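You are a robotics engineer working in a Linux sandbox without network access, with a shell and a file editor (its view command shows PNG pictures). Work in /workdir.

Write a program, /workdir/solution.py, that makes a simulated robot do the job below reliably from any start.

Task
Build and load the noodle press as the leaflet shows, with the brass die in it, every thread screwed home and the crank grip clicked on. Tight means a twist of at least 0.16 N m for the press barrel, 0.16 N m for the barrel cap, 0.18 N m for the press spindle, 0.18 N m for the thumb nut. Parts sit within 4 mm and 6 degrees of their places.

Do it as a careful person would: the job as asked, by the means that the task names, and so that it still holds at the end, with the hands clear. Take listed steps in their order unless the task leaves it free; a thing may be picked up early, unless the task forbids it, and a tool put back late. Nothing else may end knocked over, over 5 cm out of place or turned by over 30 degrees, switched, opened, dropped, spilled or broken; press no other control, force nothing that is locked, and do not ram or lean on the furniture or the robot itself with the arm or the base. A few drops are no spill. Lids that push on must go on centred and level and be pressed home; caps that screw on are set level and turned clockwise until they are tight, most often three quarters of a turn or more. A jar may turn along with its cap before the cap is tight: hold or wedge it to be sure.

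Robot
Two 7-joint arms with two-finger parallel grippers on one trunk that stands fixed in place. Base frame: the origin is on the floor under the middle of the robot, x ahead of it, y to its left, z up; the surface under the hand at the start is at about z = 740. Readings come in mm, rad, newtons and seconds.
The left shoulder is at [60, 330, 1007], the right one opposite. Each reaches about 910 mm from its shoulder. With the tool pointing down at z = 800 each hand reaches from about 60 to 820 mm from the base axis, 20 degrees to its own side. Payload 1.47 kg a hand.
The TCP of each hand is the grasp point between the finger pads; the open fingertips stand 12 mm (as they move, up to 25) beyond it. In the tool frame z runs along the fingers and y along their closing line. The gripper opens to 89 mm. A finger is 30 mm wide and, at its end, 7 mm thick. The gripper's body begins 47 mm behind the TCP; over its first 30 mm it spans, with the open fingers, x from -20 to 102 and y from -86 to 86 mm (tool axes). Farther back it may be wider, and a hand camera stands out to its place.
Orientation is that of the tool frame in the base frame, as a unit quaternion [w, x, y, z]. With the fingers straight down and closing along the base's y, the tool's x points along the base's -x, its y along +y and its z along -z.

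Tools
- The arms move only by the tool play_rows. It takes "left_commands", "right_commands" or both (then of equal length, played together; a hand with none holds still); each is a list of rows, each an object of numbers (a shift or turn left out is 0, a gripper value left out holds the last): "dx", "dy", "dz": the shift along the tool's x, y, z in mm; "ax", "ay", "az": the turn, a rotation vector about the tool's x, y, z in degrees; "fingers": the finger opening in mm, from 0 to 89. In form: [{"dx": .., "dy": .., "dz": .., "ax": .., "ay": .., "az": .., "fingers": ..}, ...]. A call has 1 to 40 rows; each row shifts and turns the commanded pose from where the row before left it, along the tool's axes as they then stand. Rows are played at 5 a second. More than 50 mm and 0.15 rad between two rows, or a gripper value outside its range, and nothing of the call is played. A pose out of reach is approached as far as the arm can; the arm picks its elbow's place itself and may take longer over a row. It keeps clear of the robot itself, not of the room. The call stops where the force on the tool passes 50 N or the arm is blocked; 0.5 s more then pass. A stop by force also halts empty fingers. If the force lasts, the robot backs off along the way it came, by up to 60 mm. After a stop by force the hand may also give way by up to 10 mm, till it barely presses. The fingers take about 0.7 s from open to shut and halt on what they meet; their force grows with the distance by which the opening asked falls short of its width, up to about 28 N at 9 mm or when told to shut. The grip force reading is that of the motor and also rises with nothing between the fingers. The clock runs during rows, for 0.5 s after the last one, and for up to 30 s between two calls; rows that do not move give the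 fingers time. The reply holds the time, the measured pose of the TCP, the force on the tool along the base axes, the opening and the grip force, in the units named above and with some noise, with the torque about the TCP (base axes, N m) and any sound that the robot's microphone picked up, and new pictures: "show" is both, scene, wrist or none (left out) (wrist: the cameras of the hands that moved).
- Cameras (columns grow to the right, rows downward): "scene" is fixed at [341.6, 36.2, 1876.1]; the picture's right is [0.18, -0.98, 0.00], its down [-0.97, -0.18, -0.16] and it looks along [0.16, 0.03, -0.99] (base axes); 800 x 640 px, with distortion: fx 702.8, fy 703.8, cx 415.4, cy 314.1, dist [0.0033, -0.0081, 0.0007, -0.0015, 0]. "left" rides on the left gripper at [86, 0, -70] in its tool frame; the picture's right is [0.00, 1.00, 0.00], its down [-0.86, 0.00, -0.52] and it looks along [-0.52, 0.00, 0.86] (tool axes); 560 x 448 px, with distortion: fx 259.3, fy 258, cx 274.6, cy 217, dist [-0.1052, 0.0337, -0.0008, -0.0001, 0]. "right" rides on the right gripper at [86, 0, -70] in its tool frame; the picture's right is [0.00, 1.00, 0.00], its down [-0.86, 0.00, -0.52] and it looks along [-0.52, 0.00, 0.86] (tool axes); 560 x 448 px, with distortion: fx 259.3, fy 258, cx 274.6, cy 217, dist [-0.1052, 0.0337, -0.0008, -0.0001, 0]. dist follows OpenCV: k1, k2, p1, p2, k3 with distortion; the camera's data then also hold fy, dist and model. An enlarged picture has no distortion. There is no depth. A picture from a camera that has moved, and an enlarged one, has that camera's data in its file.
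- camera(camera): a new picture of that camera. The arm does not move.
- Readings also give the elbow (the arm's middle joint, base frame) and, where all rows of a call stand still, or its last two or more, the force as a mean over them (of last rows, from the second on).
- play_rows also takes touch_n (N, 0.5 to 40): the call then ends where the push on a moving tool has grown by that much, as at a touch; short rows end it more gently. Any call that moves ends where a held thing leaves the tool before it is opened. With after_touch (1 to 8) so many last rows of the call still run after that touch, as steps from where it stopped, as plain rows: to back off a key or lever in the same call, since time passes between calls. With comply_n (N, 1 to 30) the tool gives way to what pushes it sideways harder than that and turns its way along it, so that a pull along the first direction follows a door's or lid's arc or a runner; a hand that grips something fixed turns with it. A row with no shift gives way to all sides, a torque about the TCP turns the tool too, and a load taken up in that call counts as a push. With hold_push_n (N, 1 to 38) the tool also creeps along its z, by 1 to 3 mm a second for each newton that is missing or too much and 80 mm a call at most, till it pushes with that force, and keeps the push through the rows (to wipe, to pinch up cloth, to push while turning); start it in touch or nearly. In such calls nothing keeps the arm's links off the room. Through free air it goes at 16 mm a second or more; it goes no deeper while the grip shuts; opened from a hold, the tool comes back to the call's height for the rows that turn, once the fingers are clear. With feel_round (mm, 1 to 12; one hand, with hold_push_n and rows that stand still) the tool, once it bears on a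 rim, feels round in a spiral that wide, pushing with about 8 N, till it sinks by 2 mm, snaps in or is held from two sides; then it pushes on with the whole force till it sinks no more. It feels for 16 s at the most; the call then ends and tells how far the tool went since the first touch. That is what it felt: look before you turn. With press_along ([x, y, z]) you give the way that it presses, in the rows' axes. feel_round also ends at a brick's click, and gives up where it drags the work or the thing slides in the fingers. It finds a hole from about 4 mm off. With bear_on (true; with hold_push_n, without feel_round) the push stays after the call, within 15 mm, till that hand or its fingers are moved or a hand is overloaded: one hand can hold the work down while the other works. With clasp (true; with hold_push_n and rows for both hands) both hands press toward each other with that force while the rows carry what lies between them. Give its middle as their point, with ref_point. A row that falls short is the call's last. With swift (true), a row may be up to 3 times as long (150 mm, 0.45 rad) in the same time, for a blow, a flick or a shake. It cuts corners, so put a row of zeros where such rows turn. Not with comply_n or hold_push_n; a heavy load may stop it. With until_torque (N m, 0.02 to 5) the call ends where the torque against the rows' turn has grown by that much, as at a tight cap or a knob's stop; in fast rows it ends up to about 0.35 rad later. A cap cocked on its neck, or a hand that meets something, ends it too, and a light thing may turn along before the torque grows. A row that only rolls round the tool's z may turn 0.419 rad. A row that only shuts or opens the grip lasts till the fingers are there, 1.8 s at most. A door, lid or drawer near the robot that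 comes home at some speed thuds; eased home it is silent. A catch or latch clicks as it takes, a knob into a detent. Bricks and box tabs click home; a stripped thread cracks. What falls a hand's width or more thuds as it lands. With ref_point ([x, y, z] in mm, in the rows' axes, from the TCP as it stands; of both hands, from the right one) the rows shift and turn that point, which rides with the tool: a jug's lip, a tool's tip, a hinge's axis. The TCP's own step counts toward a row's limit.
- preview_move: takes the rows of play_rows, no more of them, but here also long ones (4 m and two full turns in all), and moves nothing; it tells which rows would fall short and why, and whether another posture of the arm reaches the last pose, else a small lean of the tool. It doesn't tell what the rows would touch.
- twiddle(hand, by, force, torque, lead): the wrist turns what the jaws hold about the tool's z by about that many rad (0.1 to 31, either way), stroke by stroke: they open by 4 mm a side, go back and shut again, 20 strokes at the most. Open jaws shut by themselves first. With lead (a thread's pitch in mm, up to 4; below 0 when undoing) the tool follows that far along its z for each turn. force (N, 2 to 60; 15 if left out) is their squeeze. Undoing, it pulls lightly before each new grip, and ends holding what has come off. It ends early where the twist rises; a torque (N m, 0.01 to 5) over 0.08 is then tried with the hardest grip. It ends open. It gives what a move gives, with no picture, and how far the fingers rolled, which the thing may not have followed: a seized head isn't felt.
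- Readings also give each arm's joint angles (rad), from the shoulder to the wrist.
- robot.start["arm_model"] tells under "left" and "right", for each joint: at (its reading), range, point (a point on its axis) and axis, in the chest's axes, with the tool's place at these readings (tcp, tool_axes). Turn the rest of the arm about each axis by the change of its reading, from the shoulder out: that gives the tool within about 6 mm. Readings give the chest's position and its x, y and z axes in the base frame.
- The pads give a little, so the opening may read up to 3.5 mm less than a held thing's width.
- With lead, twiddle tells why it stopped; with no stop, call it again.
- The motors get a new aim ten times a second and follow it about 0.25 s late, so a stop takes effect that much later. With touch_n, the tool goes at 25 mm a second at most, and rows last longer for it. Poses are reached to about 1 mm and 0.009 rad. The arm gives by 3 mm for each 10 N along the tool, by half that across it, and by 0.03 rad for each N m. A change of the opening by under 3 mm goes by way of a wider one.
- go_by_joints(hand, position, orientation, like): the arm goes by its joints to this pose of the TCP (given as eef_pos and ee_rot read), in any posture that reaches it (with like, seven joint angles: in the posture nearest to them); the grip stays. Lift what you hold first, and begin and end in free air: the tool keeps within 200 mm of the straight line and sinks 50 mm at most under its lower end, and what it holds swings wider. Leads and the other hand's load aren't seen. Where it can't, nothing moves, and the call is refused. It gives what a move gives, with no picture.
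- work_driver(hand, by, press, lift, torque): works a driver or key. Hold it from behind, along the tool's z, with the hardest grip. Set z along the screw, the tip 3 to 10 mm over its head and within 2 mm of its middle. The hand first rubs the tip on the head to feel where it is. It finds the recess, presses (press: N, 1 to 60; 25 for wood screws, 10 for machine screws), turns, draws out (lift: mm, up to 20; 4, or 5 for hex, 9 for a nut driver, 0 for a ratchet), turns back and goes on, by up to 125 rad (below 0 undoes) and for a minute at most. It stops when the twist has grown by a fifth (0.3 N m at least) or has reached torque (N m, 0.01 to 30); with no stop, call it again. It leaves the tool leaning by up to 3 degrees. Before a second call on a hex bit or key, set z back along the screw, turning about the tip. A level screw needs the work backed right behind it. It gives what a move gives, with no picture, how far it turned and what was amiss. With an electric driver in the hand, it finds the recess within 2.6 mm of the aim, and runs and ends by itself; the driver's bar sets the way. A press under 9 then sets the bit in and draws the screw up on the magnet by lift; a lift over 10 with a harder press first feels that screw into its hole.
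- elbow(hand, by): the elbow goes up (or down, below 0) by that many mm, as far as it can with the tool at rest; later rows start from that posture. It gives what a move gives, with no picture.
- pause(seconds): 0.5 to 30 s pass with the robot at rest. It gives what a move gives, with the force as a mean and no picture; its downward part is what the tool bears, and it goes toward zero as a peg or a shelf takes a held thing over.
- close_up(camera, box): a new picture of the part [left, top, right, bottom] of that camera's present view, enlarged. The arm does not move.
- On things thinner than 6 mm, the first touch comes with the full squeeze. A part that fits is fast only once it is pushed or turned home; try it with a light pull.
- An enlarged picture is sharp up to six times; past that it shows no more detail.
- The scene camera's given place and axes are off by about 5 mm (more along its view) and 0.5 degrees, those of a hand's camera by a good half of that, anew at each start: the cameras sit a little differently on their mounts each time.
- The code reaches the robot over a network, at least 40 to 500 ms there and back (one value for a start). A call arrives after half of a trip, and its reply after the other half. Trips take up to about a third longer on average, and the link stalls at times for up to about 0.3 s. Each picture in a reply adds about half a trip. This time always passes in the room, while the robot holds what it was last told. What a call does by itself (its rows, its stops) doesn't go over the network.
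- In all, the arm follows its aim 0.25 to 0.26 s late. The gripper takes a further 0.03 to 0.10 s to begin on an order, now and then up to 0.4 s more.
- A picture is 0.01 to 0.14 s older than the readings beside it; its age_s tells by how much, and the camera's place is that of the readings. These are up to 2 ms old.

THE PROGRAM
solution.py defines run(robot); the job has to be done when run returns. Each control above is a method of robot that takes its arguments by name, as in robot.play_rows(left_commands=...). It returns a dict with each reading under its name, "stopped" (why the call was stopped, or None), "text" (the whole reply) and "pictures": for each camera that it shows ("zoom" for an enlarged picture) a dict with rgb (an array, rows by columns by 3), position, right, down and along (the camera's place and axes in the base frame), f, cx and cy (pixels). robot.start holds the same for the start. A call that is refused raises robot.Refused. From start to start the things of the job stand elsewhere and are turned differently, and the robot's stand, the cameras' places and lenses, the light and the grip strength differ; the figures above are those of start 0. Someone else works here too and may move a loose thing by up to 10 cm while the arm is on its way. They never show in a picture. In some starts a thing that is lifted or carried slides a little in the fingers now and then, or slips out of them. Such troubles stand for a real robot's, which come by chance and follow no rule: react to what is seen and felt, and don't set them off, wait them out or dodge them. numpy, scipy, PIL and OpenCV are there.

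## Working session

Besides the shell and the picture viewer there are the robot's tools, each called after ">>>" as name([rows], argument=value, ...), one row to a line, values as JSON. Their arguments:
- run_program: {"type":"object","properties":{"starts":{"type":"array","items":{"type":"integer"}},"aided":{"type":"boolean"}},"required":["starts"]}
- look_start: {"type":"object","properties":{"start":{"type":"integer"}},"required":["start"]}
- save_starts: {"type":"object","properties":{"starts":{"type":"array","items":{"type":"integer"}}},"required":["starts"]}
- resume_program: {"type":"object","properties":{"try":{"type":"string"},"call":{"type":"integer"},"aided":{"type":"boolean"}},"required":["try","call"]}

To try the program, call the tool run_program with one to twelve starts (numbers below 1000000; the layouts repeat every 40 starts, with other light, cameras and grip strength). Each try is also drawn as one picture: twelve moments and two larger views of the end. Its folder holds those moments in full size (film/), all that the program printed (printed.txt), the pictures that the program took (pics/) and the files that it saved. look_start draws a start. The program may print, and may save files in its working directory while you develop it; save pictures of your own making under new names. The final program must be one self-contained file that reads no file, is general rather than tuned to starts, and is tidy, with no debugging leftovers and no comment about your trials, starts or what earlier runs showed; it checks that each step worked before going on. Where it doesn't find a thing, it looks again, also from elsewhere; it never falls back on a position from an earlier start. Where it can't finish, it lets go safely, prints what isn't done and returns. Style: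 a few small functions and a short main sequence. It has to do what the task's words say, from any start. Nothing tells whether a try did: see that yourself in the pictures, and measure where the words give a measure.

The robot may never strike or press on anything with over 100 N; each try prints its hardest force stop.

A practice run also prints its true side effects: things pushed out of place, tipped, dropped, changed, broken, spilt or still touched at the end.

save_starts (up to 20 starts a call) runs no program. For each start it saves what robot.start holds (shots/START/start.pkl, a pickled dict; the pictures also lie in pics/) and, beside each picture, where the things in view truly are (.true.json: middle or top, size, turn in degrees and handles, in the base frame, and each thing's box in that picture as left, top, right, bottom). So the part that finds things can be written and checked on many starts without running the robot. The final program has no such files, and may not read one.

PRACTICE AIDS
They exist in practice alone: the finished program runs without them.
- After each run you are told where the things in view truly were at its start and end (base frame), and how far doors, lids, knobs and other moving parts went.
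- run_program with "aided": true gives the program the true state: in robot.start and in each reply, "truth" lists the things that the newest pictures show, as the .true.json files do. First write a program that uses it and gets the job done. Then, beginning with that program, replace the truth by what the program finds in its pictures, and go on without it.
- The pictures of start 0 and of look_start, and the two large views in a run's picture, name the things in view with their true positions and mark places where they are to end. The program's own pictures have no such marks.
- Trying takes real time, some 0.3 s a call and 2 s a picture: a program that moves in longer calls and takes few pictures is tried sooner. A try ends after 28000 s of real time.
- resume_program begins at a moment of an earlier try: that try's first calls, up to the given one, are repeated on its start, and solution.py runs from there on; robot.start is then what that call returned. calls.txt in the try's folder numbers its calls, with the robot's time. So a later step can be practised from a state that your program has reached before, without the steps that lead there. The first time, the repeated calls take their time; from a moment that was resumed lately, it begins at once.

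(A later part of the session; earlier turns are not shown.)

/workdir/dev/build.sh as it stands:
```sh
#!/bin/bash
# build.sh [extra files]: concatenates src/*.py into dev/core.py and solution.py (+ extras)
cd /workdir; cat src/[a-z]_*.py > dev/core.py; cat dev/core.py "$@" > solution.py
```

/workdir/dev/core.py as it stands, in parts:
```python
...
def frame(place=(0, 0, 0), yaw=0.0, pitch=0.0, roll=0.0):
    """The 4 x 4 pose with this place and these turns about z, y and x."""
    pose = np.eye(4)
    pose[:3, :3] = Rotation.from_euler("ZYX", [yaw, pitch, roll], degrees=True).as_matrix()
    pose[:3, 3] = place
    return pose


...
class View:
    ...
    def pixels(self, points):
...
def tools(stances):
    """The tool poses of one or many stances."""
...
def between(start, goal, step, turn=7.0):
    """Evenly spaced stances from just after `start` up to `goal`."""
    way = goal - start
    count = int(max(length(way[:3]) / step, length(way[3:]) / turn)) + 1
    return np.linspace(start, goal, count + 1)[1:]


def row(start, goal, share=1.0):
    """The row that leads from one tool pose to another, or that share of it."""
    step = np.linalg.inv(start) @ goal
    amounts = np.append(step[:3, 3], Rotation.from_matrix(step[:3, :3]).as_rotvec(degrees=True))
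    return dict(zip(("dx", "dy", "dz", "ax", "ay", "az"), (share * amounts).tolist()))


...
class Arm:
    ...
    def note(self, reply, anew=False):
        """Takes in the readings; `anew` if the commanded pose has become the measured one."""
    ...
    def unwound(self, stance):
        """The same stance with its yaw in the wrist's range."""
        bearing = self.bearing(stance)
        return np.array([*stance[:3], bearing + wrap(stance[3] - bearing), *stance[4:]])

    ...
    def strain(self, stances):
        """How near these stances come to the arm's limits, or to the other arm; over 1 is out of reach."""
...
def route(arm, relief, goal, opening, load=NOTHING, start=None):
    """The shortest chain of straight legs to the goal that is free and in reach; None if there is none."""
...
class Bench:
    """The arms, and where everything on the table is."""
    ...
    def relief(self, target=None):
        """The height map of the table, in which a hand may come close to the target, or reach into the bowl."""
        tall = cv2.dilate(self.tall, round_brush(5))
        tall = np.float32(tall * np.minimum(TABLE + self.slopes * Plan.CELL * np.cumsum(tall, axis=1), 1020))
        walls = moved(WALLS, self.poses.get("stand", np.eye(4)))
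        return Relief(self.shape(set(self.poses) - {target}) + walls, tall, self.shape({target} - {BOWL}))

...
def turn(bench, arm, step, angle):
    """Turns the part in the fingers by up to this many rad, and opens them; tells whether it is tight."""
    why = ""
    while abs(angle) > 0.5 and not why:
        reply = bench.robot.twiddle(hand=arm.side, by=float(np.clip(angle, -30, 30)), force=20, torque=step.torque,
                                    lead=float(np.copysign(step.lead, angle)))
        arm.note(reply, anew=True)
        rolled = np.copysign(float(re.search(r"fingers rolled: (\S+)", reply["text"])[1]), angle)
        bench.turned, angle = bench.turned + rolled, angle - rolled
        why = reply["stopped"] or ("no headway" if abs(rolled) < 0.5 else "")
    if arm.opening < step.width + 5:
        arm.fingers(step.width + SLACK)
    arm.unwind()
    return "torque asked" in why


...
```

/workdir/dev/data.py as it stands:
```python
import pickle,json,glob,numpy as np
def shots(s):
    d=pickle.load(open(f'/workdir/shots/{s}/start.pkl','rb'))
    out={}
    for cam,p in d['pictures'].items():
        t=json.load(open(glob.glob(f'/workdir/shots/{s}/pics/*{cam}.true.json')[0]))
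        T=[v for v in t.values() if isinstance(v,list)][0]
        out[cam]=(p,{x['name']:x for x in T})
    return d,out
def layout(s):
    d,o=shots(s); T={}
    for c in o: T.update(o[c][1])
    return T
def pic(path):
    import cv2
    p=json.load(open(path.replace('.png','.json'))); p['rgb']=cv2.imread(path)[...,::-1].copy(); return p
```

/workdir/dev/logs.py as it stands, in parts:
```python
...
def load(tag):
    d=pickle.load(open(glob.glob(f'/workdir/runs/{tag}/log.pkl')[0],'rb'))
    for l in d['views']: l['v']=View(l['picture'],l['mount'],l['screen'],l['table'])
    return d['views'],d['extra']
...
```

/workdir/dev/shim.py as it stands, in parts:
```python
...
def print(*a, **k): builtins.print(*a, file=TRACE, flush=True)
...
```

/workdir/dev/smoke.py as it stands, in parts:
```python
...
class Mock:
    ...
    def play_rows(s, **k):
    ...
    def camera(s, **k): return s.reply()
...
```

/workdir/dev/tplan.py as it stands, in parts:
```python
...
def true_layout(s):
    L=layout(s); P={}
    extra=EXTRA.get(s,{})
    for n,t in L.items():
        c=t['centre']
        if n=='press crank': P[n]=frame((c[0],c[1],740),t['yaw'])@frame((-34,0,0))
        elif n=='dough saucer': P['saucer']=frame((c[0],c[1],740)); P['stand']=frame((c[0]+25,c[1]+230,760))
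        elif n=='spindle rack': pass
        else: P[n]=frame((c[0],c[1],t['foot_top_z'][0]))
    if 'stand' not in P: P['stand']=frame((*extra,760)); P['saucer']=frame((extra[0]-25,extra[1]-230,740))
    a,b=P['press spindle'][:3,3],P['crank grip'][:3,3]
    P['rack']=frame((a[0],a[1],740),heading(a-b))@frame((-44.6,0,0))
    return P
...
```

```bash
cd /workdir; bash dev/build.sh; cd dev; export OMP_NUM_THREADS=1; sed -i 's/^EXTRA={7:(515,0)}/EXTRA={7:(515,0),25:(565,0)}/' tplan.py; (python tplan.py "range(20,25)" > /tmp/p1.txt 2>&1 &  python tplan.py "range(25,30)" > /tmp/p2.txt 2>&1; wait); cat /tmp/p1.txt /tmp/p2.txt
```

```text
20 [ 615. -100.] 9 die l0/13+27|die r15/23+24|bowl l0/33+35|die r30/28+27|barr r45/35+33|doug r30/39+28|pist r0/14+16|cap r30/29+28|spin r15/20+23|cran r15/21+29|nut r0/15+20|grip r0/17+20
21 [ 565. -100.] 11 die l0/13+27|die r30/27+30|bowl r0/34+35|die l30/26+26|cran r30/29+26 ->[375.   0.] w8|barr l0/18+19|doug r0/17+16|pist r15/23+21|cap r0/14+16|spin r0/16+18|cran r0/17+23|nut r0/13+18|grip r30/27+29
22 [ 515. -150.] 13 die l15/21+24|die r30/28+30|bowl l0/34+35|die r15/20+21|barr r0/14+15|doug r0/16+16|pist r0/13+15|cap r0/14+16|spin r0/14+17|cran r0/19+22|nut r0/13+17|grip r15/30+25
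23 [515.  50.] 13 die l-15/19+25|die l-15/19+25|bowl l0/33+35|die l0/13+14|barr l0/16+15|doug r0/14+16|pist l0/14+15|cap r0/15+16|spin l0/15+17|cran r0/18+24|nut r0/15+19|grip l15/26+25
24 [515.   0.] 14 die l0/13+27|die l0/13+25|bowl l0/33+35|die l0/13+15|cran r45/35+32 ->[310.  90.] w8|barr l15/20+21|doug r0/14+16|pist l0/13+15|cap r0/14+16|spin r0/17+18|cran r0/14+25|nut r0/15+18|grip r0/14+17
Traceback (most recent call last):
  File "/workdir/dev/tplan.py", line 46, in <module>
    b=bench_of(s); t0=time.time(); out=[]
  File "/workdir/dev/tplan.py", line 26, in bench_of
    for c in o: b.tall&=Plan(View(o[c][0])).blocked(b.shape(b.poses))
                                                    ~~~~~~~^^^^^^^^^
  File "/workdir/dev/core.py", line 863, in shape
    return [piece for name in names if name in self.poses for piece in moved(SHAPES[name], self.poses[name])]
                                                                             ~~~~~~^^^^^^
KeyError: 'charcoal basket'
```

```bash
cd /workdir; sed -i "s/        elif n=='spindle rack': pass/        elif n not in SHAPES: pass/" dev/tplan.py; cat > dev/x6.py <<'E'
def run(robot):
    print(robot.start['text'])
    print([(t['name'], t['centre']) for t in robot.start.get('truth', [])])
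    r = robot.play_rows(right_commands=[{}]); print(r['text'])
    r = robot.play_rows(right_commands=[{'dz': -10}]); print(r['text'])
    r = robot.camera(camera='scene'); print([(t['name'], t['centre']) for t in r.get('truth', [])])
E
cat dev/build.sh; cp dev/x6.py solution.py; cd dev; export OMP_NUM_THREADS=1; python tplan.py "range(25,30)"
```

```text
#!/bin/bash
# build.sh [extra files]: concatenates src/*.py into dev/core.py and solution.py (+ extras)
cd /workdir; cat src/[a-z]_*.py > dev/core.py; cat dev/core.py "$@" > solution.py
25 [565.   0.] 11 die l15/19+24|die l0/13+27|bowl r0/33+35|die l15/20+20|barr l0/15+15|doug r15/23+22|pist r0/13+16|cap r15/21+22|spin r0/17+20|cran r0/17+25|nut r0/14+20|grip r0/14+19
26 [ 565. -100.] 13 die l0/16+27|die r0/15+27|bowl l0/33+35|die r30/31+27|cran r30/26+26 ->[375.   0.] w8|barr l0/16+19|doug r15/20+22|pist r0/13+15|cap r0/14+16|spin r0/14+18|cran r0/16+24|nut r0/14+18|grip r0/14+17
27 [565. 100.] 14 die l0/14+27|die l0/15+25|bowl l0/33+35|die l15/20+21|cran r0/14+14 ->[315. 210.] w22|barr l0/17+15|doug r15/20+22|pist l0/13+15|cap l0/14+16|spin l15/21+23|cran l30/30+33|nut r30/32+29|grip r15/20+26
28 [ 565. -150.] 15 die l15/19+24|die r15/19+24|bowl l0/33+35|die r0/17+14|cran r0/17+14 ->[375.   0.] w8|barr l15/22+22|doug r0/15+16|pist r45/34+33|cap r0/20+16|spin r0/15+17|cran r0/15+23|nut r0/13+17|grip r0/14+17
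29 [ 515. -150.] 13 die r15/19+26|die r15/22+24|bowl l0/33+35|die r0/15+15|barr l0/18+18|doug r0/14+16|pist r0/13+15|cap r0/14+16|spin r0/14+17|cran l15/20+30|nut r0/13+17|grip r-15/28+27
```

>>> resume_program(try="041_start21", call=191, aided=true)

```text
start 21: the program ran to its end; ended at 396 s after 3 calls; force stops 0; side effects: none; picture: runs/043_start21/film.png
truly, at the start (base frame, mm): catch bowl middle [561.0, 97.0, 763.0], turned -84.0 degrees; fine die middle [787.0, 46.0, 747.0], turned -147.0 degrees; slotted die middle [596.0, 304.0, 747.0], turned -94.0 degrees; coarse die middle [685.0, 163.0, 747.0], turned -40.0 degrees; rice dough middle [684.0, -18.0, 769.0], turned 5.0 degrees; press piston middle [837.0, -304.0, 755.0], turned -136.0 degrees; press crank middle [866.0, -158.0, 759.0], turned 111.0 degrees; press barrel middle [753.0, 260.0, 792.0], turned 12.0 degrees; barrel cap middle [556.0, -439.0, 754.0], turned 44.0 degrees; press spindle middle [681.0, -109.0, 799.0], turned -56.0 degrees; thumb nut middle [675.0, -351.0, 747.0], turned 118.0 degrees; crank grip middle [728.0, -179.0, 791.0], turned -56.0 degrees; dough saucer middle [540.0, -330.0, 747.0], turned -90.0 degrees
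truly, at the end (base frame, mm): catch bowl middle [567.0, -100.0, 783.0], turned -57.0 degrees; fine die middle [787.0, 46.0, 747.0], turned -147.0 degrees; slotted die middle [565.0, 16.0, 762.0], turned -4.0 degrees; coarse die middle [566.0, -215.0, 762.0], turned -11.0 degrees; rice dough middle [684.0, -18.0, 769.0], turned 5.0 degrees; press piston middle [837.0, -304.0, 755.0], turned -136.0 degrees; press crank middle [866.0, -158.0, 759.0], turned 111.0 degrees; press barrel middle [753.0, 260.0, 792.0], turned 12.0 degrees; barrel cap middle [556.0, -439.0, 754.0], turned 44.0 degrees; press spindle middle [681.0, -109.0, 799.0], turned -56.0 degrees; thumb nut middle [675.0, -351.0, 747.0], turned 118.0 degrees; crank grip middle [728.0, -179.0, 791.0], turned -56.0 degrees
ed die', [565.0, 16.0, 762.0]), ('coarse die', [566.0, -215.0, 762.0]), ('rice dough', [684.0, -18.0, 769.0]), ('press piston', [837.0, -304.0, 755.0]), ('press crank', [866.0, -158.0, 759.0]), ('press barrel', [753.0, 260.0, 792.0]), ('barrel cap', [556.0, -439.0, 754.0]), ('press spindle', [681.0, -109.0, 799.0]), ('thumb nut', [675.0, -351.0, 747.0]), ('crank grip', [728.0, -179.0, 791.0])]
time: 394.6
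left_eef_pos: [179.6, 468.6, 1147.8]
left_ee_rot: [0.001, 0.5, 0.866, 0.0]
left_ft_force: [0.1, -0.3, -0.2]
left_mean force: [-0.09, -0.14, 0.05]
left_ft_torque: [0.03, -0.02, -0.02]
left_opening: 63.5
left_grasp_force: 0.1
left_joint angles: [-0.44, -0.948, -0.171, 2.208, -0.145, 1.873, 1.51]
left_elbow: [-132.8, 250.3, 1220.2]
right_eef_pos: [-9.8, -160.7, 1353.9]
right_ee_rot: [0.003, 0.644, 0.765, 0.0]
right_ft_force: [0.4, 0.5, -0.4]
right_mean force: [0.04, 0.37, 0.03]
right_ft_torque: [0.04, 0.0, -0.01]
right_opening: 12.0
right_grasp_force: 0.0
right_joint angles: [-2.417, -0.677, -0.394, 1.044, -0.559, 2.677, 1.302]
right_elbow: [155.2, -217.4, 1265.4]
right joints allow a turn about the tool's z of: [2.094, -1.571]
chest position: [-0.1, 0.1, 1007.0]
chest axes: [[1.0, 0.0, 0.0], [0.0, 1.0, 0.0], [0.0, 0.0, 1.0]]
time: 395.6
left_eef_pos: [179.6, 468.6, 1147.8]
left_ee_rot: [0.001, 0.5, 0.866, 0.0]
left_ft_force: [0.1, 0.1, -0.5]
left_ft_torque: [0.03, -0.04, 0.02]
left_opening: 63.5
left_grasp_force: 0.1
left_joint angles: [-0.44, -0.948, -0.171, 2.208, -0.145, 1.873, 1.51]
left_elbow: [-132.8, 250.3, 1220.2]
right_eef_pos: [-9.3, -160.1, 1365.0]
right_ee_rot: [0.002, 0.644, 0.765, 0.0]
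right_ft_force: [0.5, 0.1, 0.1]
right_ft_torque: [0.01, 0.01, -0.02]
right_opening: 12.0
right_grasp_force: 0.0
right_joint angles: [-2.4, -0.616, -0.415, 0.939, -0.586, 2.714, 1.253]
right_elbow: [140.7, -224.7, 1273.0]
right joints allow a turn about the tool's z of: [2.269, -1.396]
chest position: [-0.1, 0.2, 1007.0]
chest axes: [[1.0, 0.0, 0.0], [0.0, 1.0, -0.0001], [0.0, 0.0001, 1.0]]
[('catch bowl', [567.0, -100.0, 783.0]), ('fine die', [787.0, 46.0, 747.0]), ('slotted die', [565.0, 16.0, 762.0]), ('coarse die', [566.0, -215.0, 762.0]), ('rice dough', [684.0, -18.0, 769.0]), ('press piston', [837.0, -304.0, 755.0]), ('press crank', [866.0, -158.0, 759.0]), ('press barrel', [753.0, 260.0, 792.0]), ('barrel cap', [556.0, -439.0, 754.0]), ('press spindle', [681.0, -109.0, 799.0]), ('thumb nut', [675.0, -351.0, 747.0]), ('crank grip', [728.0, -179.0, 791.0])]
```

View /workdir/runs/041_start21/film.png

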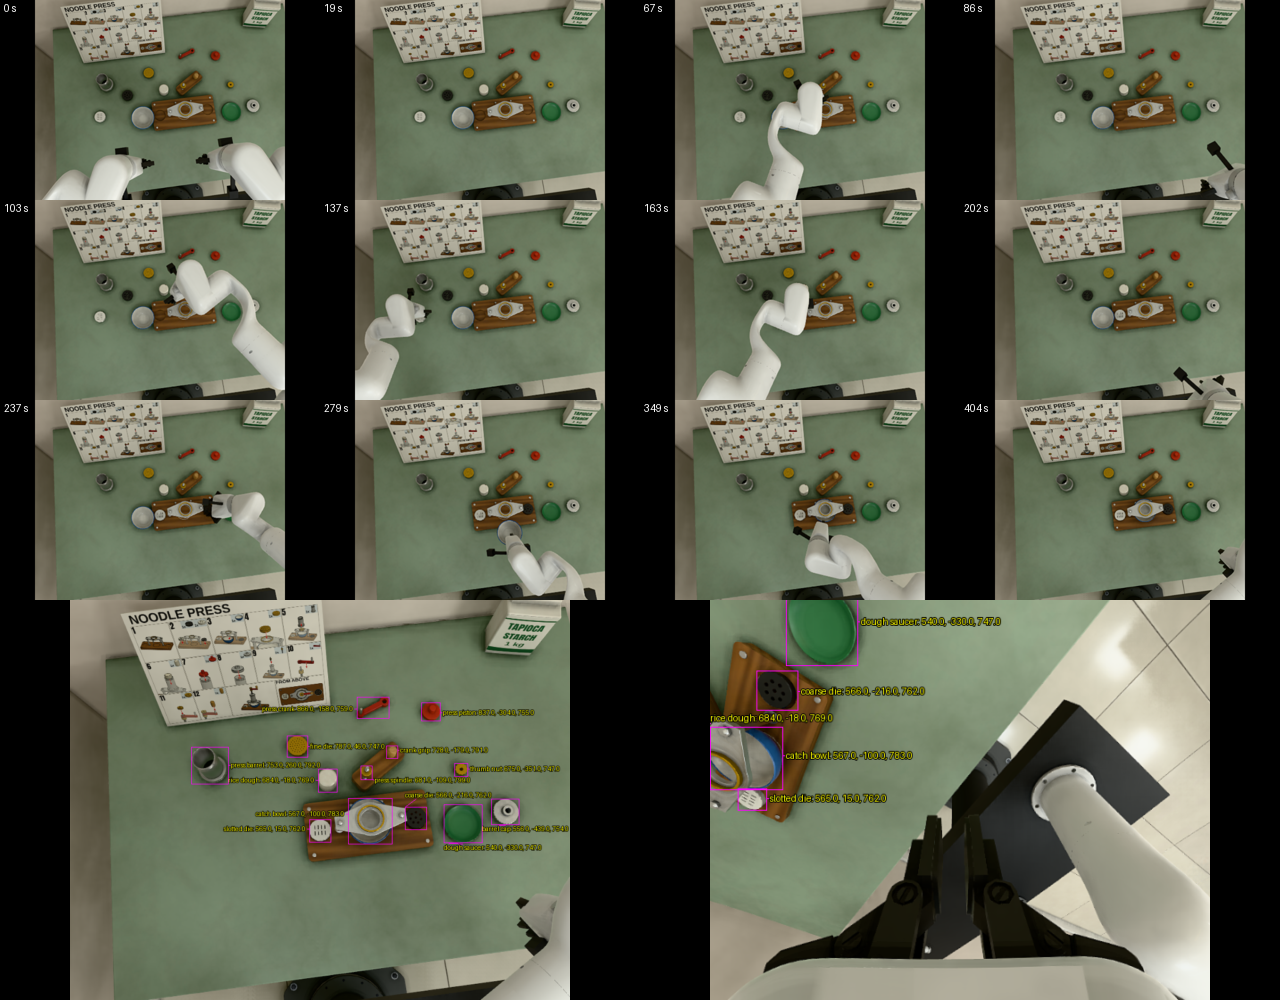

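```bash
cd /workdir; head -30 runs/043_start21/printed.txt | cut -c1-600; ls runs/043_start21 runs/043_start21/film; cat runs/043_start21/calls.txt | tail -22
```

```text
time: 393.5
left_eef_pos: [179.6, 468.6, 1147.8]
left_ee_rot: [0.001, 0.5, 0.866, 0.0]
left_ft_force: [0.4, -0.1, -0.8]
left_mean force: [0.0, 0.21, 0.27]
left_ft_torque: [-0.01, -0.02, 0.02]
left_opening: 63.5
left_grasp_force: 0.1
left_joint angles: [-0.44, -0.948, -0.171, 2.208, -0.145, 1.873, 1.51]
left_elbow: [-132.8, 250.3, 1220.2]
right_eef_pos: [-9.8, -160.7, 1353.9]
right_ee_rot: [0.003, 0.644, 0.765, 0.0]
right_ft_force: [-0.4, 0.5, -0.2]
right_mean force: [-0.15, -0.22, 0.12]
right_ft_torque: [0.0, -0.01, -0.02]
right_opening: 12.0
right_grasp_force: 0.1
right_joint angles: [-2.417, -0.677, -0.394, 1.044, -0.559, 2.677, 1.302]
right_elbow: [155.2, -217.4, 1265.4]
right joints allow a turn about the tool's z of: [2.094, -1.571]
chest position: [-0.1, 0.1, 1007.0]
chest axes: [[1.0, 0.0, 0.0], [0.0, 1.0, 0.0], [0.0, 0.0, 1.0]]
[('catch bowl', [567.0, -100.0, 783.0]), ('fine die', [787.0, 46.0, 747.0]), ('slotted die', [565.0, 16.0, 762.0]), ('coarse die', [566.0, -215.0, 762.0]), ('rice dough', [684.0, -18.0, 769.0]), ('press piston', [837.0, -304.0, 755.0]), ('press crank', [866.0, -158.0, 759.0]), ('press barrel', [753.0, 260.0, 792.0]), ('barrel cap', [556.0, -439.0, 754.0]), ('press spindle', [681.0, -109.0, 799.0]), ('thumb nut', [675.0, -351.0, 747.0]), ('crank grip', [728.0, -179.0, 791.0])]
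time: 394.6
left_eef_pos: [179.6, 468.6, 1147.8]
left_ee_rot: [0.001, 0.5, 0.866, 0.0]
left_ft_force: [0.1, -0.3, -0.2]
left_mean force: [-0.09, -0.14, 0.05]
left_ft_torque: [0.03, -0.02, -0.02]
left_opening: 63.5
runs/043_start21:
calls.txt
film
film.png
pics
printed.txt
solution.py

runs/043_start21/film:
00_0s.png
01_47s.png
02_72s.png
03_90s.png
04_109s.png
05_142s.png
06_168s.png
07_209s.png
08_245s.png
09_291s.png
10_366s.png
11_396s.png
173 358.2 s play_rows
174 359.2 s play_rows
175 361.9 s play_rows
176 365.8 s play_rows
177 366.8 s elbow
178 367.8 s play_rows
179 368.1 s close_up
180 371.3 s play_rows
181 372.9 s play_rows
182 378.2 s play_rows
183 379.1 s play_rows
184 380.4 s play_rows
185 381.7 s play_rows
186 385.0 s play_rows
187 386.0 s play_rows
188 387.2 s play_rows
189 391.5 s play_rows
190 392.5 s play_rows
191 393.5 s play_rows
192 394.6 s play_rows
193 395.6 s play_rows
194 395.9 s camera
```

```bash
cd /workdir; cat > dev/x6.py <<'E'
np.set_printoptions(precision=1, suppress=True, linewidth=200)
def run(robot):
    import pickle
    st = pickle.load(open('/workdir/shots/21/start.pkl','rb')) if False else None
    r = robot.start
    print('J', np.degrees(r['right_joint angles']), r['right_eef_pos'], r['right_elbow'], list(r))
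    for s in ('left', 'right'): r.setdefault('pictures', {})[s] = robot.camera(camera=s)['pictures'][s]
    if 'arm_model' not in r: r['arm_model'] = {'left': {'point': [[60, 330, 0]]}, 'right': {'point': [[60, -330, 0]]}}
    b = Bench(robot); b.poses['stand'] = frame((565, -100, 760)); arm = b.arms[1]
    print(arm.stance)
    way = route(arm, b.relief(), arm.unwound(arm.parking), arm.opening)
    print(way)
    for goal in way:
        for s in between(arm.stance, goal, 40):
            rows = [row(tools(arm.stance), tools(s))]; arm.stance = s
            r = robot.play_rows(right_commands=rows); arm.note(r)
            print(s, arm.joints, round(arm.strain(s[None]), 2), [l for l in r['text'].split('\n') if 'reach' in l])
E
bash dev/build.sh dev/x6.py
```

```text
(no output)
```

>>> resume_program(try="041_start21", call=181, aided=false)

```text
start 21: the program ran to its end; ended at 396 s after 23 calls; force stops 0; side effects: none; picture: runs/044_start21/film.png
truly, at the start (base frame, mm): catch bowl middle [561.0, 97.0, 763.0], turned -84.0 degrees; fine die middle [787.0, 46.0, 747.0], turned -147.0 degrees; slotted die middle [596.0, 304.0, 747.0], turned -94.0 degrees; coarse die middle [685.0, 163.0, 747.0], turned -40.0 degrees; rice dough middle [684.0, -18.0, 769.0], turned 5.0 degrees; press piston middle [837.0, -304.0, 755.0], turned -136.0 degrees; press crank middle [866.0, -158.0, 759.0], turned 111.0 degrees; press barrel middle [753.0, 260.0, 792.0], turned 12.0 degrees; barrel cap middle [556.0, -439.0, 754.0], turned 44.0 degrees; press spindle middle [681.0, -109.0, 799.0], turned -56.0 degrees; thumb nut middle [675.0, -351.0, 747.0], turned 118.0 degrees; crank grip middle [728.0, -179.0, 791.0], turned -56.0 degrees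; dough saucer middle [540.0, -330.0, 747.0], turned -90.0 degrees
truly, at the end (base frame, mm): catch bowl middle [567.0, -100.0, 783.0], turned -57.0 degrees; fine die middle [787.0, 46.0, 747.0], turned -147.0 degrees; slotted die middle [565.0, 16.0, 762.0], turned -4.0 degrees; coarse die middle [566.0, -215.0, 762.0], turned -11.0 degrees; rice dough middle [684.0, -18.0, 769.0], turned 5.0 degrees; press piston middle [837.0, -304.0, 755.0], turned -136.0 degrees; press crank middle [866.0, -158.0, 759.0], turned 111.0 degrees; press barrel middle [753.0, 260.0, 792.0], turned 12.0 degrees; barrel cap middle [556.0, -439.0, 754.0], turned 44.0 degrees; press spindle middle [681.0, -109.0, 799.0], turned -56.0 degrees; thumb nut middle [675.0, -351.0, 747.0], turned 118.0 degrees; crank grip middle [728.0, -179.0, 791.0], turned -56.0 degrees
ime', 'left_eef_pos', 'left_ee_rot', 'left_ft_force', 'left_ft_torque', 'left_opening', 'left_grasp_force', 'left_joint angles', 'left_elbow', 'right_eef_pos', 'right_ee_rot', 'right_ft_force', 'right_ft_torque', 'right_opening', 'right_grasp_force', 'right_joint angles', 'right_elbow', "right joints allow a turn about the tool's z of", 'chest position', 'chest axes', 'pictures', 'arm_model']
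[ 488.1 -135.7  940.3   24.5   -0.2   -0.3]
[array([ 180., -470., 1150., -120.,    0.,    0.])]
[ 473.4 -151.6  950.3   17.6   -0.2   -0.3] [ 14.3  -2.3   9.3 122.3   0.1  60.2   6. ] 0.66 []
[ 458.8 -167.5  960.3   10.7   -0.2   -0.3] [ 13.3  -6.6   8.4 125.7   1.3  60.9  10.6] 0.64 []
[ 444.1 -183.5  970.3    3.8   -0.2   -0.3] [ 12.3 -11.1   7.9 128.5   1.8  62.7  15.5] 0.62 []
[ 429.4 -199.4  980.2   -3.    -0.1   -0.3] [ 11.2 -15.4   7.3 130.7   2.3  64.9  20.1] 0.6 []
[ 414.7 -215.3  990.2   -9.9   -0.1   -0.2] [  9.8 -19.6   7.1 132.9   2.7  66.9  25.5] 0.61 []
[ 400.1 -231.2 1000.2  -16.8   -0.1   -0.2] [  8.3 -23.7   6.6 134.5   3.   69.4  30. ] 0.62 []
[ 385.4 -247.1 1010.2  -23.7   -0.1   -0.2] [  6.6 -27.8   6.4 136.    3.3  72.1  35.1] 0.64 []
[ 370.7 -263.1 1020.2  -30.6   -0.1   -0.2] [  4.6 -31.6   5.9 137.2   3.3  74.8  39.3] 0.66 []
[ 356.1 -279.  1030.2  -37.4   -0.1   -0.2] [  2.6 -35.5   5.3 137.9   3.3  77.9  43.4] 0.7 []
[ 341.4 -294.9 1040.2  -44.3   -0.1   -0.2] [  0.2 -39.1   4.6 138.6   3.2  80.7  47.6] 0.74 []
[ 326.7 -310.8 1050.1  -51.2   -0.1   -0.1] [ -2.4 -42.2   3.9 138.7   2.8  83.8  51.5] 0.78 []
[ 312.  -326.7 1060.1  -58.1   -0.1   -0.1] [ -4.9 -44.7   3.3 138.2   2.5  86.9  55.4] 0.81 []
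[ 297.4 -342.6 1070.1  -65.    -0.1   -0.1] [ -7.7 -47.4   2.6 138.1   2.1  89.7  59.3] 0.85 []
[ 282.7 -358.6 1080.1  -71.8   -0.1   -0.1] [-10.6 -49.6   1.7 137.3   1.5  92.7  62.6] 0.89 []
[ 268.  -374.5 1090.1  -78.7   -0.1   -0.1] [-13.5 -51.2   0.4 136.4   0.5  95.2  65.5] 0.92 []
[ 253.4 -390.4 1100.1  -85.6   -0.    -0.1] [-16.6 -52.4  -0.8 135.1  -0.4  97.7  68.5] 0.94 []
[ 238.7 -406.3 1110.1  -92.5   -0.    -0.1] [-19.7 -53.3  -2.1 133.6  -1.4 100.1  71.4] 0.95 []
[ 224.  -422.2 1120.   -99.4   -0.    -0. ] [-22.7 -53.9  -3.2 132.2  -2.4 102.1  74.2] 0.96 []
[ 209.3 -438.2 1130.  -106.2   -0.    -0. ] [-25.8 -54.5  -4.7 130.7  -3.5 103.8  76.9] 0.95 []
[ 194.7 -454.1 1140.  -113.1   -0.    -0. ] [-27.9 -53.6  -6.3 128.1  -5.1 105.7  80.3] 0.93 []
[ 180. -470. 1150. -120.    0.    0.] [-30.8 -52.6  -8.  125.8  -6.4 106.9  82.6] 0.94 []
```

```bash
cd /workdir; grep -rh "out of reach" runs/*/trace.txt runs/*/printed.txt | grep -v "^Trying\|^!!" | cut -c1-420 | head -20; python - <<'E'
import pickle,numpy as np
d=pickle.load(open('shots/21/start.pkl','rb'))
m=d['arm_model']['right']
for k in m: print(k,np.round(m[k],2).tolist())
E
grep -h JOINTS runs/040*/trace.txt | cut -c1-150
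```

```text
   [405 t894] play_ro [186.1, -405.8, 1001.5] F [0.1, -0.2, -0.1] 88.8 right hand out of reach, approached as far as the arm can: row 5 (row 5: the arm would meet the robot's body; short by 8.0 mm and 0.0 rad)
   [532 t1291] play_ro [205.6, -303.6, 993.3] F [-0.1, 0.1, 0.0] 88.8 right hand out of reach, approached as far as the arm can: row 14 (row 14: the arm would meet the robot's body; short by 2.0 mm and 0.052 rad)
   [985 t2794] play_ro [193.9, -407.6, 983.4] F [0.5, -0.2, -0.2] 88.8 right hand out of reach, approached as far as the arm can: row 29 (row 29: the arm would meet the robot's body; short by 8.0 mm and 0.087 rad)
<run_path>.Trouble: the right arm was stopped: out of reach
END Trouble('the right arm was stopped: out of reach') t2795 r5077 events 6 BAD piston[ -86 -333 -177]t0 cap[ 109   37 -198]t0 spindle[ 138 -140 -202]t0 (6) crank yaw 67.0
   [90 t210] play_ro [476.0, -67.5, 936.8] F [0.0, -0.3, -0.7] 51.3 left hand out of reach, approached as far as the arm can: row 15 (row 15: joint 1 at its end (1 is at the shoulder); short by 30.0 mm and 0.07 rad)
   [92 t213] play_ro [463.2, -83.0, 923.7] F [-0.3, 0.2, 0.0] 51.3 left hand out of reach, approached as far as the arm can: row 2 (row 2: joint 1 at its end (1 is at the shoulder); short by 11.0 mm and 0.07 rad)
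   [94 t216] play_ro [455.8, -92.9, 915.3] F [0.0, -0.1, -0.2] 51.3 left hand out of reach, approached as far as the arm can: row 2 (row 2: joint 1 at its end (1 is at the shoulder); short by 18.0 mm and 0.122 rad)
   [96 t218] play_ro [451.4, -98.7, 910.8] F [0.7, 0.4, -0.5] 51.3 left hand out of reach, approached as far as the arm can: row 1 (row 1: joint 1 at its end (1 is at the shoulder); short by 9.0 mm and 0.052 rad)
   [98 t221] play_ro [442.4, -108.6, 901.0] F [0.5, 0.7, -0.4] 51.3 left hand out of reach, approached as far as the arm can: row 2 (row 2: joint 1 at its end (1 is at the shoulder); short by 19.0 mm and 0.122 rad)
   [100 t224] play_ro [440.9, -111.2, 899.1] F [0.2, 0.0, 0.1] 51.3 left hand out of reach, approached as far as the arm can: row 1 (row 1: joint 1 at its end (1 is at the shoulder); short by 14.0 mm and 0.087 rad)
<run_path>.Trouble: the left arm was stopped: out of reach
END Trouble('the left arm was stopped: out of reach') t225 r472 events 6 BAD die[-73  54 114]t1 bowl[-130  232  -20]t0 die[ 269   12 -105]t0 (11) crank yaw 97.0
   [8 t52] elbow by=150 [477.9, -156.9, 989.3] F [-0.1, -1.7, -0.5] 88.8 left hand out of reach, approached as far as the arm can: row 1
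   [21 t71] elbow by=150 [567.2, -63.0, 990.2] F [-0.3, -0.5, 0.2] 88.8 left hand out of reach, approached as far as the arm can: row 1
   [26 t80] elbow by=150 [179.6, 470.3, 1151.9] F [0.5, -0.6, -0.3] 88.8 left hand out of reach, approached as far as the arm can: row 1
   [28 t85] elbow by=150 [579.1, -139.0, 988.3] F [-0.6, -0.2, -0.2] 88.8 right hand out of reach, approached as far as the arm can: row 1
   [31 t88] elbow by=150 [579.0, -139.2, 988.0] F [0.0, 0.5, 0.5] 88.8 right hand out of reach, approached as far as the arm can: row 1
   [33 t92] elbow by=150 [491.4, -170.1, 929.2] F [-0.1, -0.5, -0.2] 88.8 right hand out of reach, approached as far as the arm can: row 1
   [36 t94] elbow by=150 [491.4, -170.1, 929.2] F [0.7, 1.1, -0.1] 88.8 right hand out of reach, approached as far as the arm can: row 1
at [1.12, -0.51, -0.44, 2.07, -0.21, 1.54, -2.4]
range [[-3.05, 3.05], [-2.02, 2.06], [-3.05, 3.05], [-0.05, 3.16], [-3.05, 3.05], [-1.66, 3.11], [-3.05, 3.05]]
point [[60.0, -330.0, 0.0], [60.0, -330.0, 0.0], [-1.9, -459.4, 255.5], [36.2, -431.7, 278.7], [301.4, -211.0, 343.8], [301.4, -211.0, 343.8], [357.5, -159.7, 246.8]]
axis [[0.0, 0.0, 1.0], [-0.9, 0.43, 0.0], [-0.21, -0.44, 0.87], [-0.66, 0.73, 0.21], [0.74, 0.67, -0.03], [-0.68, 0.74, -0.0], [0.0, -0.0, -1.0]]
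JOINTS [  -1.    -1.2   -0.5    0.8   -1.6    0.1   -2.8 -427.4] [  1.1   1.2   0.8   2.5   0.4   2.1   2.7 461.1] {'play_rows': 517, 'go_by_joints': 
JOINTS [  -0.9   -1.2   -0.8    0.7   -1.4    0.1   -2.7 -453.4] [  1.4   1.1   0.7   2.6   0.3   2.1   2.7 487.2] {'play_rows': 591, 'go_by_joints': 
JOINTS [  -1.3   -1.2   -0.8    0.9   -1.2    0.2   -2.5 -423.6] [  1.2   1.1   1.    2.5   0.4   2.1   2.8 469.1] {'play_rows': 583, 'go_by_joints': 
JOINTS [  -0.8   -1.2   -0.8    0.8   -1.2   -0.    -2.4 -446.9] [  1.5   1.2   0.7   2.5   0.3   2.1   2.8 493.1] {'play_rows': 488, 'go_by_joints': 
JOINTS [  -0.9   -1.2   -0.8    0.8   -1.1   -0.1   -2.6 -465.8] [  1.4   1.1   0.7   2.7   0.4   2.2   2.8 500.5] {'play_rows': 601, 'go_by_joints': 
JOINTS [  -0.8   -1.2   -0.7    0.9   -1.8   -0.1   -2.7 -416.9] [  1.3   1.2   0.7   2.7   0.6   2.1   2.1 456.8] {'play_rows': 565, 'go_by_joints': 
JOINTS [  -0.8   -1.2   -0.8    0.7   -1.8    0.    -2.5 -415.4] [  1.5   1.2   0.8   2.7   0.3   2.1   2.7 480.3] {'play_rows': 474, 'go_by_joints': 
JOINTS [  -0.9   -1.2   -0.8    0.8   -1.4    0.1   -2.7 -452.5] [  1.4   1.    0.7   2.6   0.2   2.1   2.7 462.4] {'play_rows': 563, 'go_by_joints': 
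JOINTS [  -0.8   -1.2   -0.8    0.8   -1.3    0.    -2.6 -437.8] [  1.4   1.2   0.7   2.7   0.4   2.1   2.8 477.7] {'play_rows': 612, 'go_by_joints': 
JOINTS [  -1.    -1.1   -0.8    0.8   -1.6    0.1   -2.4 -461.7] [  1.1   1.1   0.8   2.6   0.6   2.    2.7 436.3] {'play_rows': 543, 'go_by_joints': 
JOINTS [  -0.8   -1.2   -0.9    0.9   -1.    -0.4   -2.7 -454.8] [  1.4   1.2   0.6   2.7   0.5   2.1   2.6 463.9] {'play_rows': 517, 'go_by_joints': 
JOINTS [  -0.9   -1.2   -0.8    1.    -1.4    0.1   -2.4 -466.7] [  1.4   0.9   0.9   2.6   0.5   2.1   2.7 490. ] {'play_rows': 504, 'go_by_joints': Traceback (most recent call last):
  File "<stdin>", line 4, in <module>
    return _wrapfunc(a, 'round', decimals=decimals, out=out)
    return _wrapit(obj, method, *args, **kwds)
    result = getattr(arr, method)(*args, **kwds)
numpy._core._exceptions._UFuncOutputCastingError: Cannot cast ufunc 'multiply' output from dtype('float64') to dtype('bool') with casting rule 'same_kind'
```

```bash
cd /workdir/dev; cat > t_pnp.py <<'E'
from core import *
from data import *
d,o=shots(21); p=d['pictures']['right']
class R: start=d
arm=Arm(R,'right')
P=np.array([(565,15,769),(566,-216,769),(540,-330,750),(60,-330,740),(565,-100,852)],float)
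U=np.array([(42,199),(67,91),(112,22),(355,192),(5,180)])*560/500
v=arm.whole
def f(s):
    v.pose=tools(np.r_[s,0,0])@arm.camera; return (v.pixels(P)-U).ravel()
for y in (-120,-60,0,60,120,180):
    r=least_squares(f,[300,-300,1050,y]); print(r.x.round(),r.cost)
E
python t_pnp.py; rm t_pnp.py
```

```text
[ 318. -322. 1046.  -56.] 32.92770111228125
[ 318. -322. 1046.  -56.] 32.92770111228176
[ 318. -322. 1046.  -56.] 32.927701112280154
[ 318. -322. 1046.  -56.] 32.92770111228106
[ 318. -322. 1046.  -56.] 32.92770111228152
[ 318. -322. 1046.  304.] 32.92770111228134
```

```bash
cd /workdir; cat dev/tfall.py dev/tfall2.py dev/drops.py; cat runs/041_start20/printed.txt; cat dev/sub.py
```

```text
"""offline: can fallen parts be stood up?"""
from tplan import *
import random
k=int(sys.argv[1]); random.seed(k)
for s in eval(sys.argv[2]):
    b=bench_of(s); base=dict(b.poses)
    for a in b.arms: a.stance=a.parking.copy()
    for n,roll in eval(sys.argv[3]):
        b.poses=dict(base); del b.poses[n]
        room_=2*cv2.distanceTransform(np.uint8(Relief.drawn(b.shape(b.poses)) == TABLE), cv2.DIST_L2, 5)
        while True:
            p=np.array([random.uniform(300,760),random.uniform(-450,450),740])
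            if Relief.read(room_,p[None])[0]>length(points_of(SHAPES[n])-middle(SHAPES[n])).max()*0.9 and b.is_open(p): break
        b.poses[n]=tidied(n,resting(SHAPES[n],frame(yaw=random.uniform(0,360),roll=roll),p)); t=time.time()
        spot=None; ch=choose(b,n) if n==SPINDLE else None
        if ch is None:
            opts=[(c[0]+2*r,c,sp) for r,sp in enumerate(spare_spots(b,n)) if (c:=choose(b,n,sp))]
            if opts: _,ch,spot=min(opts,key=first)
        if not ch: print(s,n,roll,p[:2],'NONE',round(time.time()-t),flush=True); continue
        _,pick,hold=ch; del b.poses[n]; place=place_approach(b,pick.arm,b.relief(),hold,spot); P=tools(place.stance)@hold.pose
        w=route(pick.arm,b.relief(),place.hover,hold.width,hold.points(),pick.hover)
        print(s,n,roll,p[:2],pick.arm.side,'pick',pick.stance[3:]+.01,'place',place.stance+.01,'slant %.0f low %.0f'%(slant(P),apply(P,points_of(SHAPES[n]))[:,2].min()-740),'' if w else 'NOWAY',round(time.time()-t),flush=True)
from tplan import *
s=3; b=bench_of(s); base=dict(b.poses)
for n,roll,p in ((NUT,90,(400,-250,740)),(DOUGH,90,(420,400,740)),(CRANK,100,(420,400,740)),(GRIP,90,(420,400,740))):
  for yaw in (0,60):
    b.poses=dict(base); b.poses[n]=tidied(n,resting(SHAPES[n],frame(yaw=yaw,roll=roll),p)); rel=b.relief(n); spot=spare_spots(b,n)[0]
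    print(n,yaw,spot)
    for h in holds(n,True):
        pk=[best_approach(a,rel,h,alike(n,b.poses[n])) for a in b.arms]
        if any(pk):
            pl=[place_approach(b,a,rel,h,spot) for a in b.arms]
            print('  hold tilt',round(np.degrees(np.arctan2(h.pose[0, 2], -h.pose[2, 2]))),h.cost,[x and (round(x.cost),x.stance[3:]) for x in pk],[x and (round(x.cost),x.stance[3:]) for x in pl])
# deliberate drops, for testing the recovery only
DROP = dict(left=None, done=set(), chance=1.0)
_take = take
def take(bench, name, spot=None):
    DROP['left'] = None
    arm = _take(bench, name, spot)
    if name not in DROP['done'] and spot is None:
        DROP['done'].add(name)
        if random.random() < DROP['chance']: DROP['left'] = random.randint(1, 16)
    return arm
_play = Arm.play
def _dplay(self, rows, **o):
    if self.load and DROP['left'] is not None and not o:
        if DROP['left'] <= len(rows):
            k = DROP['left'] - 1; DROP['left'] = None; hold = self.load
            rows = [dict(r) for r in rows[:k + 2]]; rows[k]['fingers'] = min(89, hold.width + 14); self.load = None
            _play(self, rows); self.note(self.robot.play_rows(**{self.side + '_commands': [{}]}), anew=True)
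            print('DROP', hold.name, 'hand at', self.stance.round())
            raise Trouble(f"the {hold.name} slipped out of the fingers (test)")
        DROP['left'] -= len(rows)
    return _play(self, rows, **o)
Arm.play = _dplay
Trying again, because the rice dough slipped out of the fingers.
Trying again, because the rice dough can't be set aside.
Trying again, because the rice dough can't be set aside.
Trying again, because the rice dough can't be set aside.
Trying again, because the rice dough can't be set aside.
Stopped, because the rice dough can't be set aside. Not done: rice dough, press piston, barrel cap, press spindle, press crank, thumb nut, crank grip.
def sub(path, old, new):
    path='/workdir/src/'+path if '/' not in path else path
    s=open(path).read(); assert s.count(old)==1,(old,s.count(old)); open(path,'w').write(s.replace(old,new))
```

View /workdir/runs/041_start20/film.png

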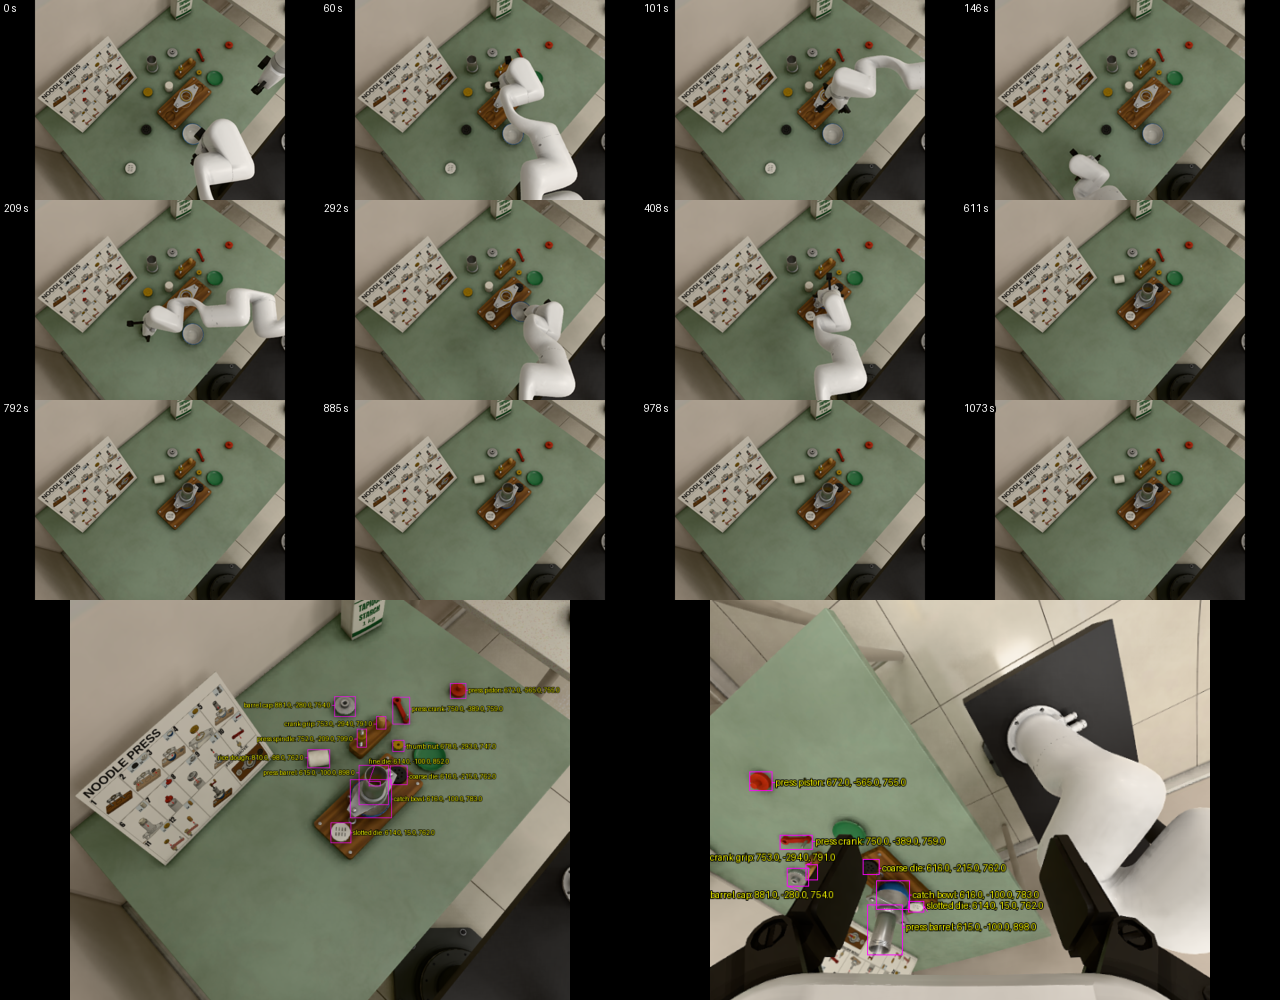

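```bash
cd /workdir; cat dev/yaws.py | head -30; for d in runs/040_*; do echo "== $d $(grep END $d/trace.txt | cut -c1-100)"; sed -n '/^screw.*thumb nut/,/^take.*grip/p' $d/trace.txt | grep -o "^true_crank\|^snug\|fingers rolled: [0-9.]*\|find_crank.*change\|TOUCH" | sed 's/fingers rolled//; s/find_crank press crank//; s/mid\[[^]]*\]//' | tr '\n' ' '; echo; done
```

```text
import pickle,sys
for s in sys.argv[1:]:
    d=pickle.load(open(f'/workdir/runs/{s}/log.pkl','rb'))
    out=[];last=None
    for v in d['views']:
        t=v['truth']
        cur=tuple(round(t[n]['yaw'],1) if n in t and t[n]['centre'][2]>h else None for n,h in (('press barrel',890),('barrel cap',945),('press spindle',990),('press crank',1020)))
        if cur!=last and cur[0] is not None: out.append(f"t{v['t']:.0f}:{cur}".replace(', None','').replace('.0',''))
        last=cur
    print(s[4:],*out[1:])
print(t['press spindle'])
== runs/040_start127 END ran t1400 r2049 events 1 GOOD crank yaw -90.0
: 18.5 : 15.882 : 1.833 true_crank : 2.094 snug  q0.45  yaw-90 change 
== runs/040_start130 END ran t1689 r2475 events 0 GOOD crank yaw -91.0
: 18.5 : 15.708 : 2.007 true_crank : 2.217 snug  q0.47  yaw-94 change true_crank 
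== runs/040_start166 END ran t1747 r2361 events 2 GOOD crank yaw -90.0
: 18.5 : 15.708 : 2.007 true_crank : 2.112 snug  q0.44  yaw-90 change 
== runs/040_start172 END ran t1282 r1822 events 0 GOOD crank yaw -91.0
: 18.5 : 15.708 : 2.007 true_crank : 2.199 snug  q0.45  yaw-92 change 
== runs/040_start175 END ran t1971 r2712 events 7 BAD crank[ 0 -2 -3]t8 nut[ -294    67 -1041]t0 grip[  93 -159 -270]t0 (

== runs/040_start200 END ran t1498 r2099 events 2 GOOD crank yaw -88.0
: 18.5 : 15.708 : 2.007 true_crank : 1.78 snug  q0.49  yaw-88 change 
== runs/040_start204 END ran t1408 r1919 events 0 GOOD crank yaw -93.0
: 18.5 : 15.708 : 2.007 true_crank : 2.199 snug  q0.42  yaw-93 change 
== runs/040_start208 END ran t1570 r2204 events 1 GOOD crank yaw -88.0
: 18.326 : 15.708 : 2.182 true_crank : 1.484 snug  q0.45  yaw-89 change 
== runs/040_start211 END ran t1637 r2453 events 3 GOOD crank yaw -92.0
: 18.5 : 15.708 : 2.007 true_crank : 2.199 snug  q0.44  yaw-92 change 
== runs/040_start216 END ran t1434 r1996 events 0 GOOD crank yaw -90.0
: 18.326 : 15.708 : 2.182 true_crank : 2.112 snug  q0.40  yaw-90 change 
== runs/040_start42 END ran t1428 r2019 events 0 GOOD crank yaw -91.0
: 18.326 : 15.708 : 2.182 true_crank : 2.112 snug  q0.43  yaw-91 change 
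== runs/040_start53 END ran t1452 r2003 events 0 GOOD crank yaw -93.0
: 18.326 : 15.708 : 2.182 true_crank : 1.484 snug  q0.42  yaw-93 change 
```

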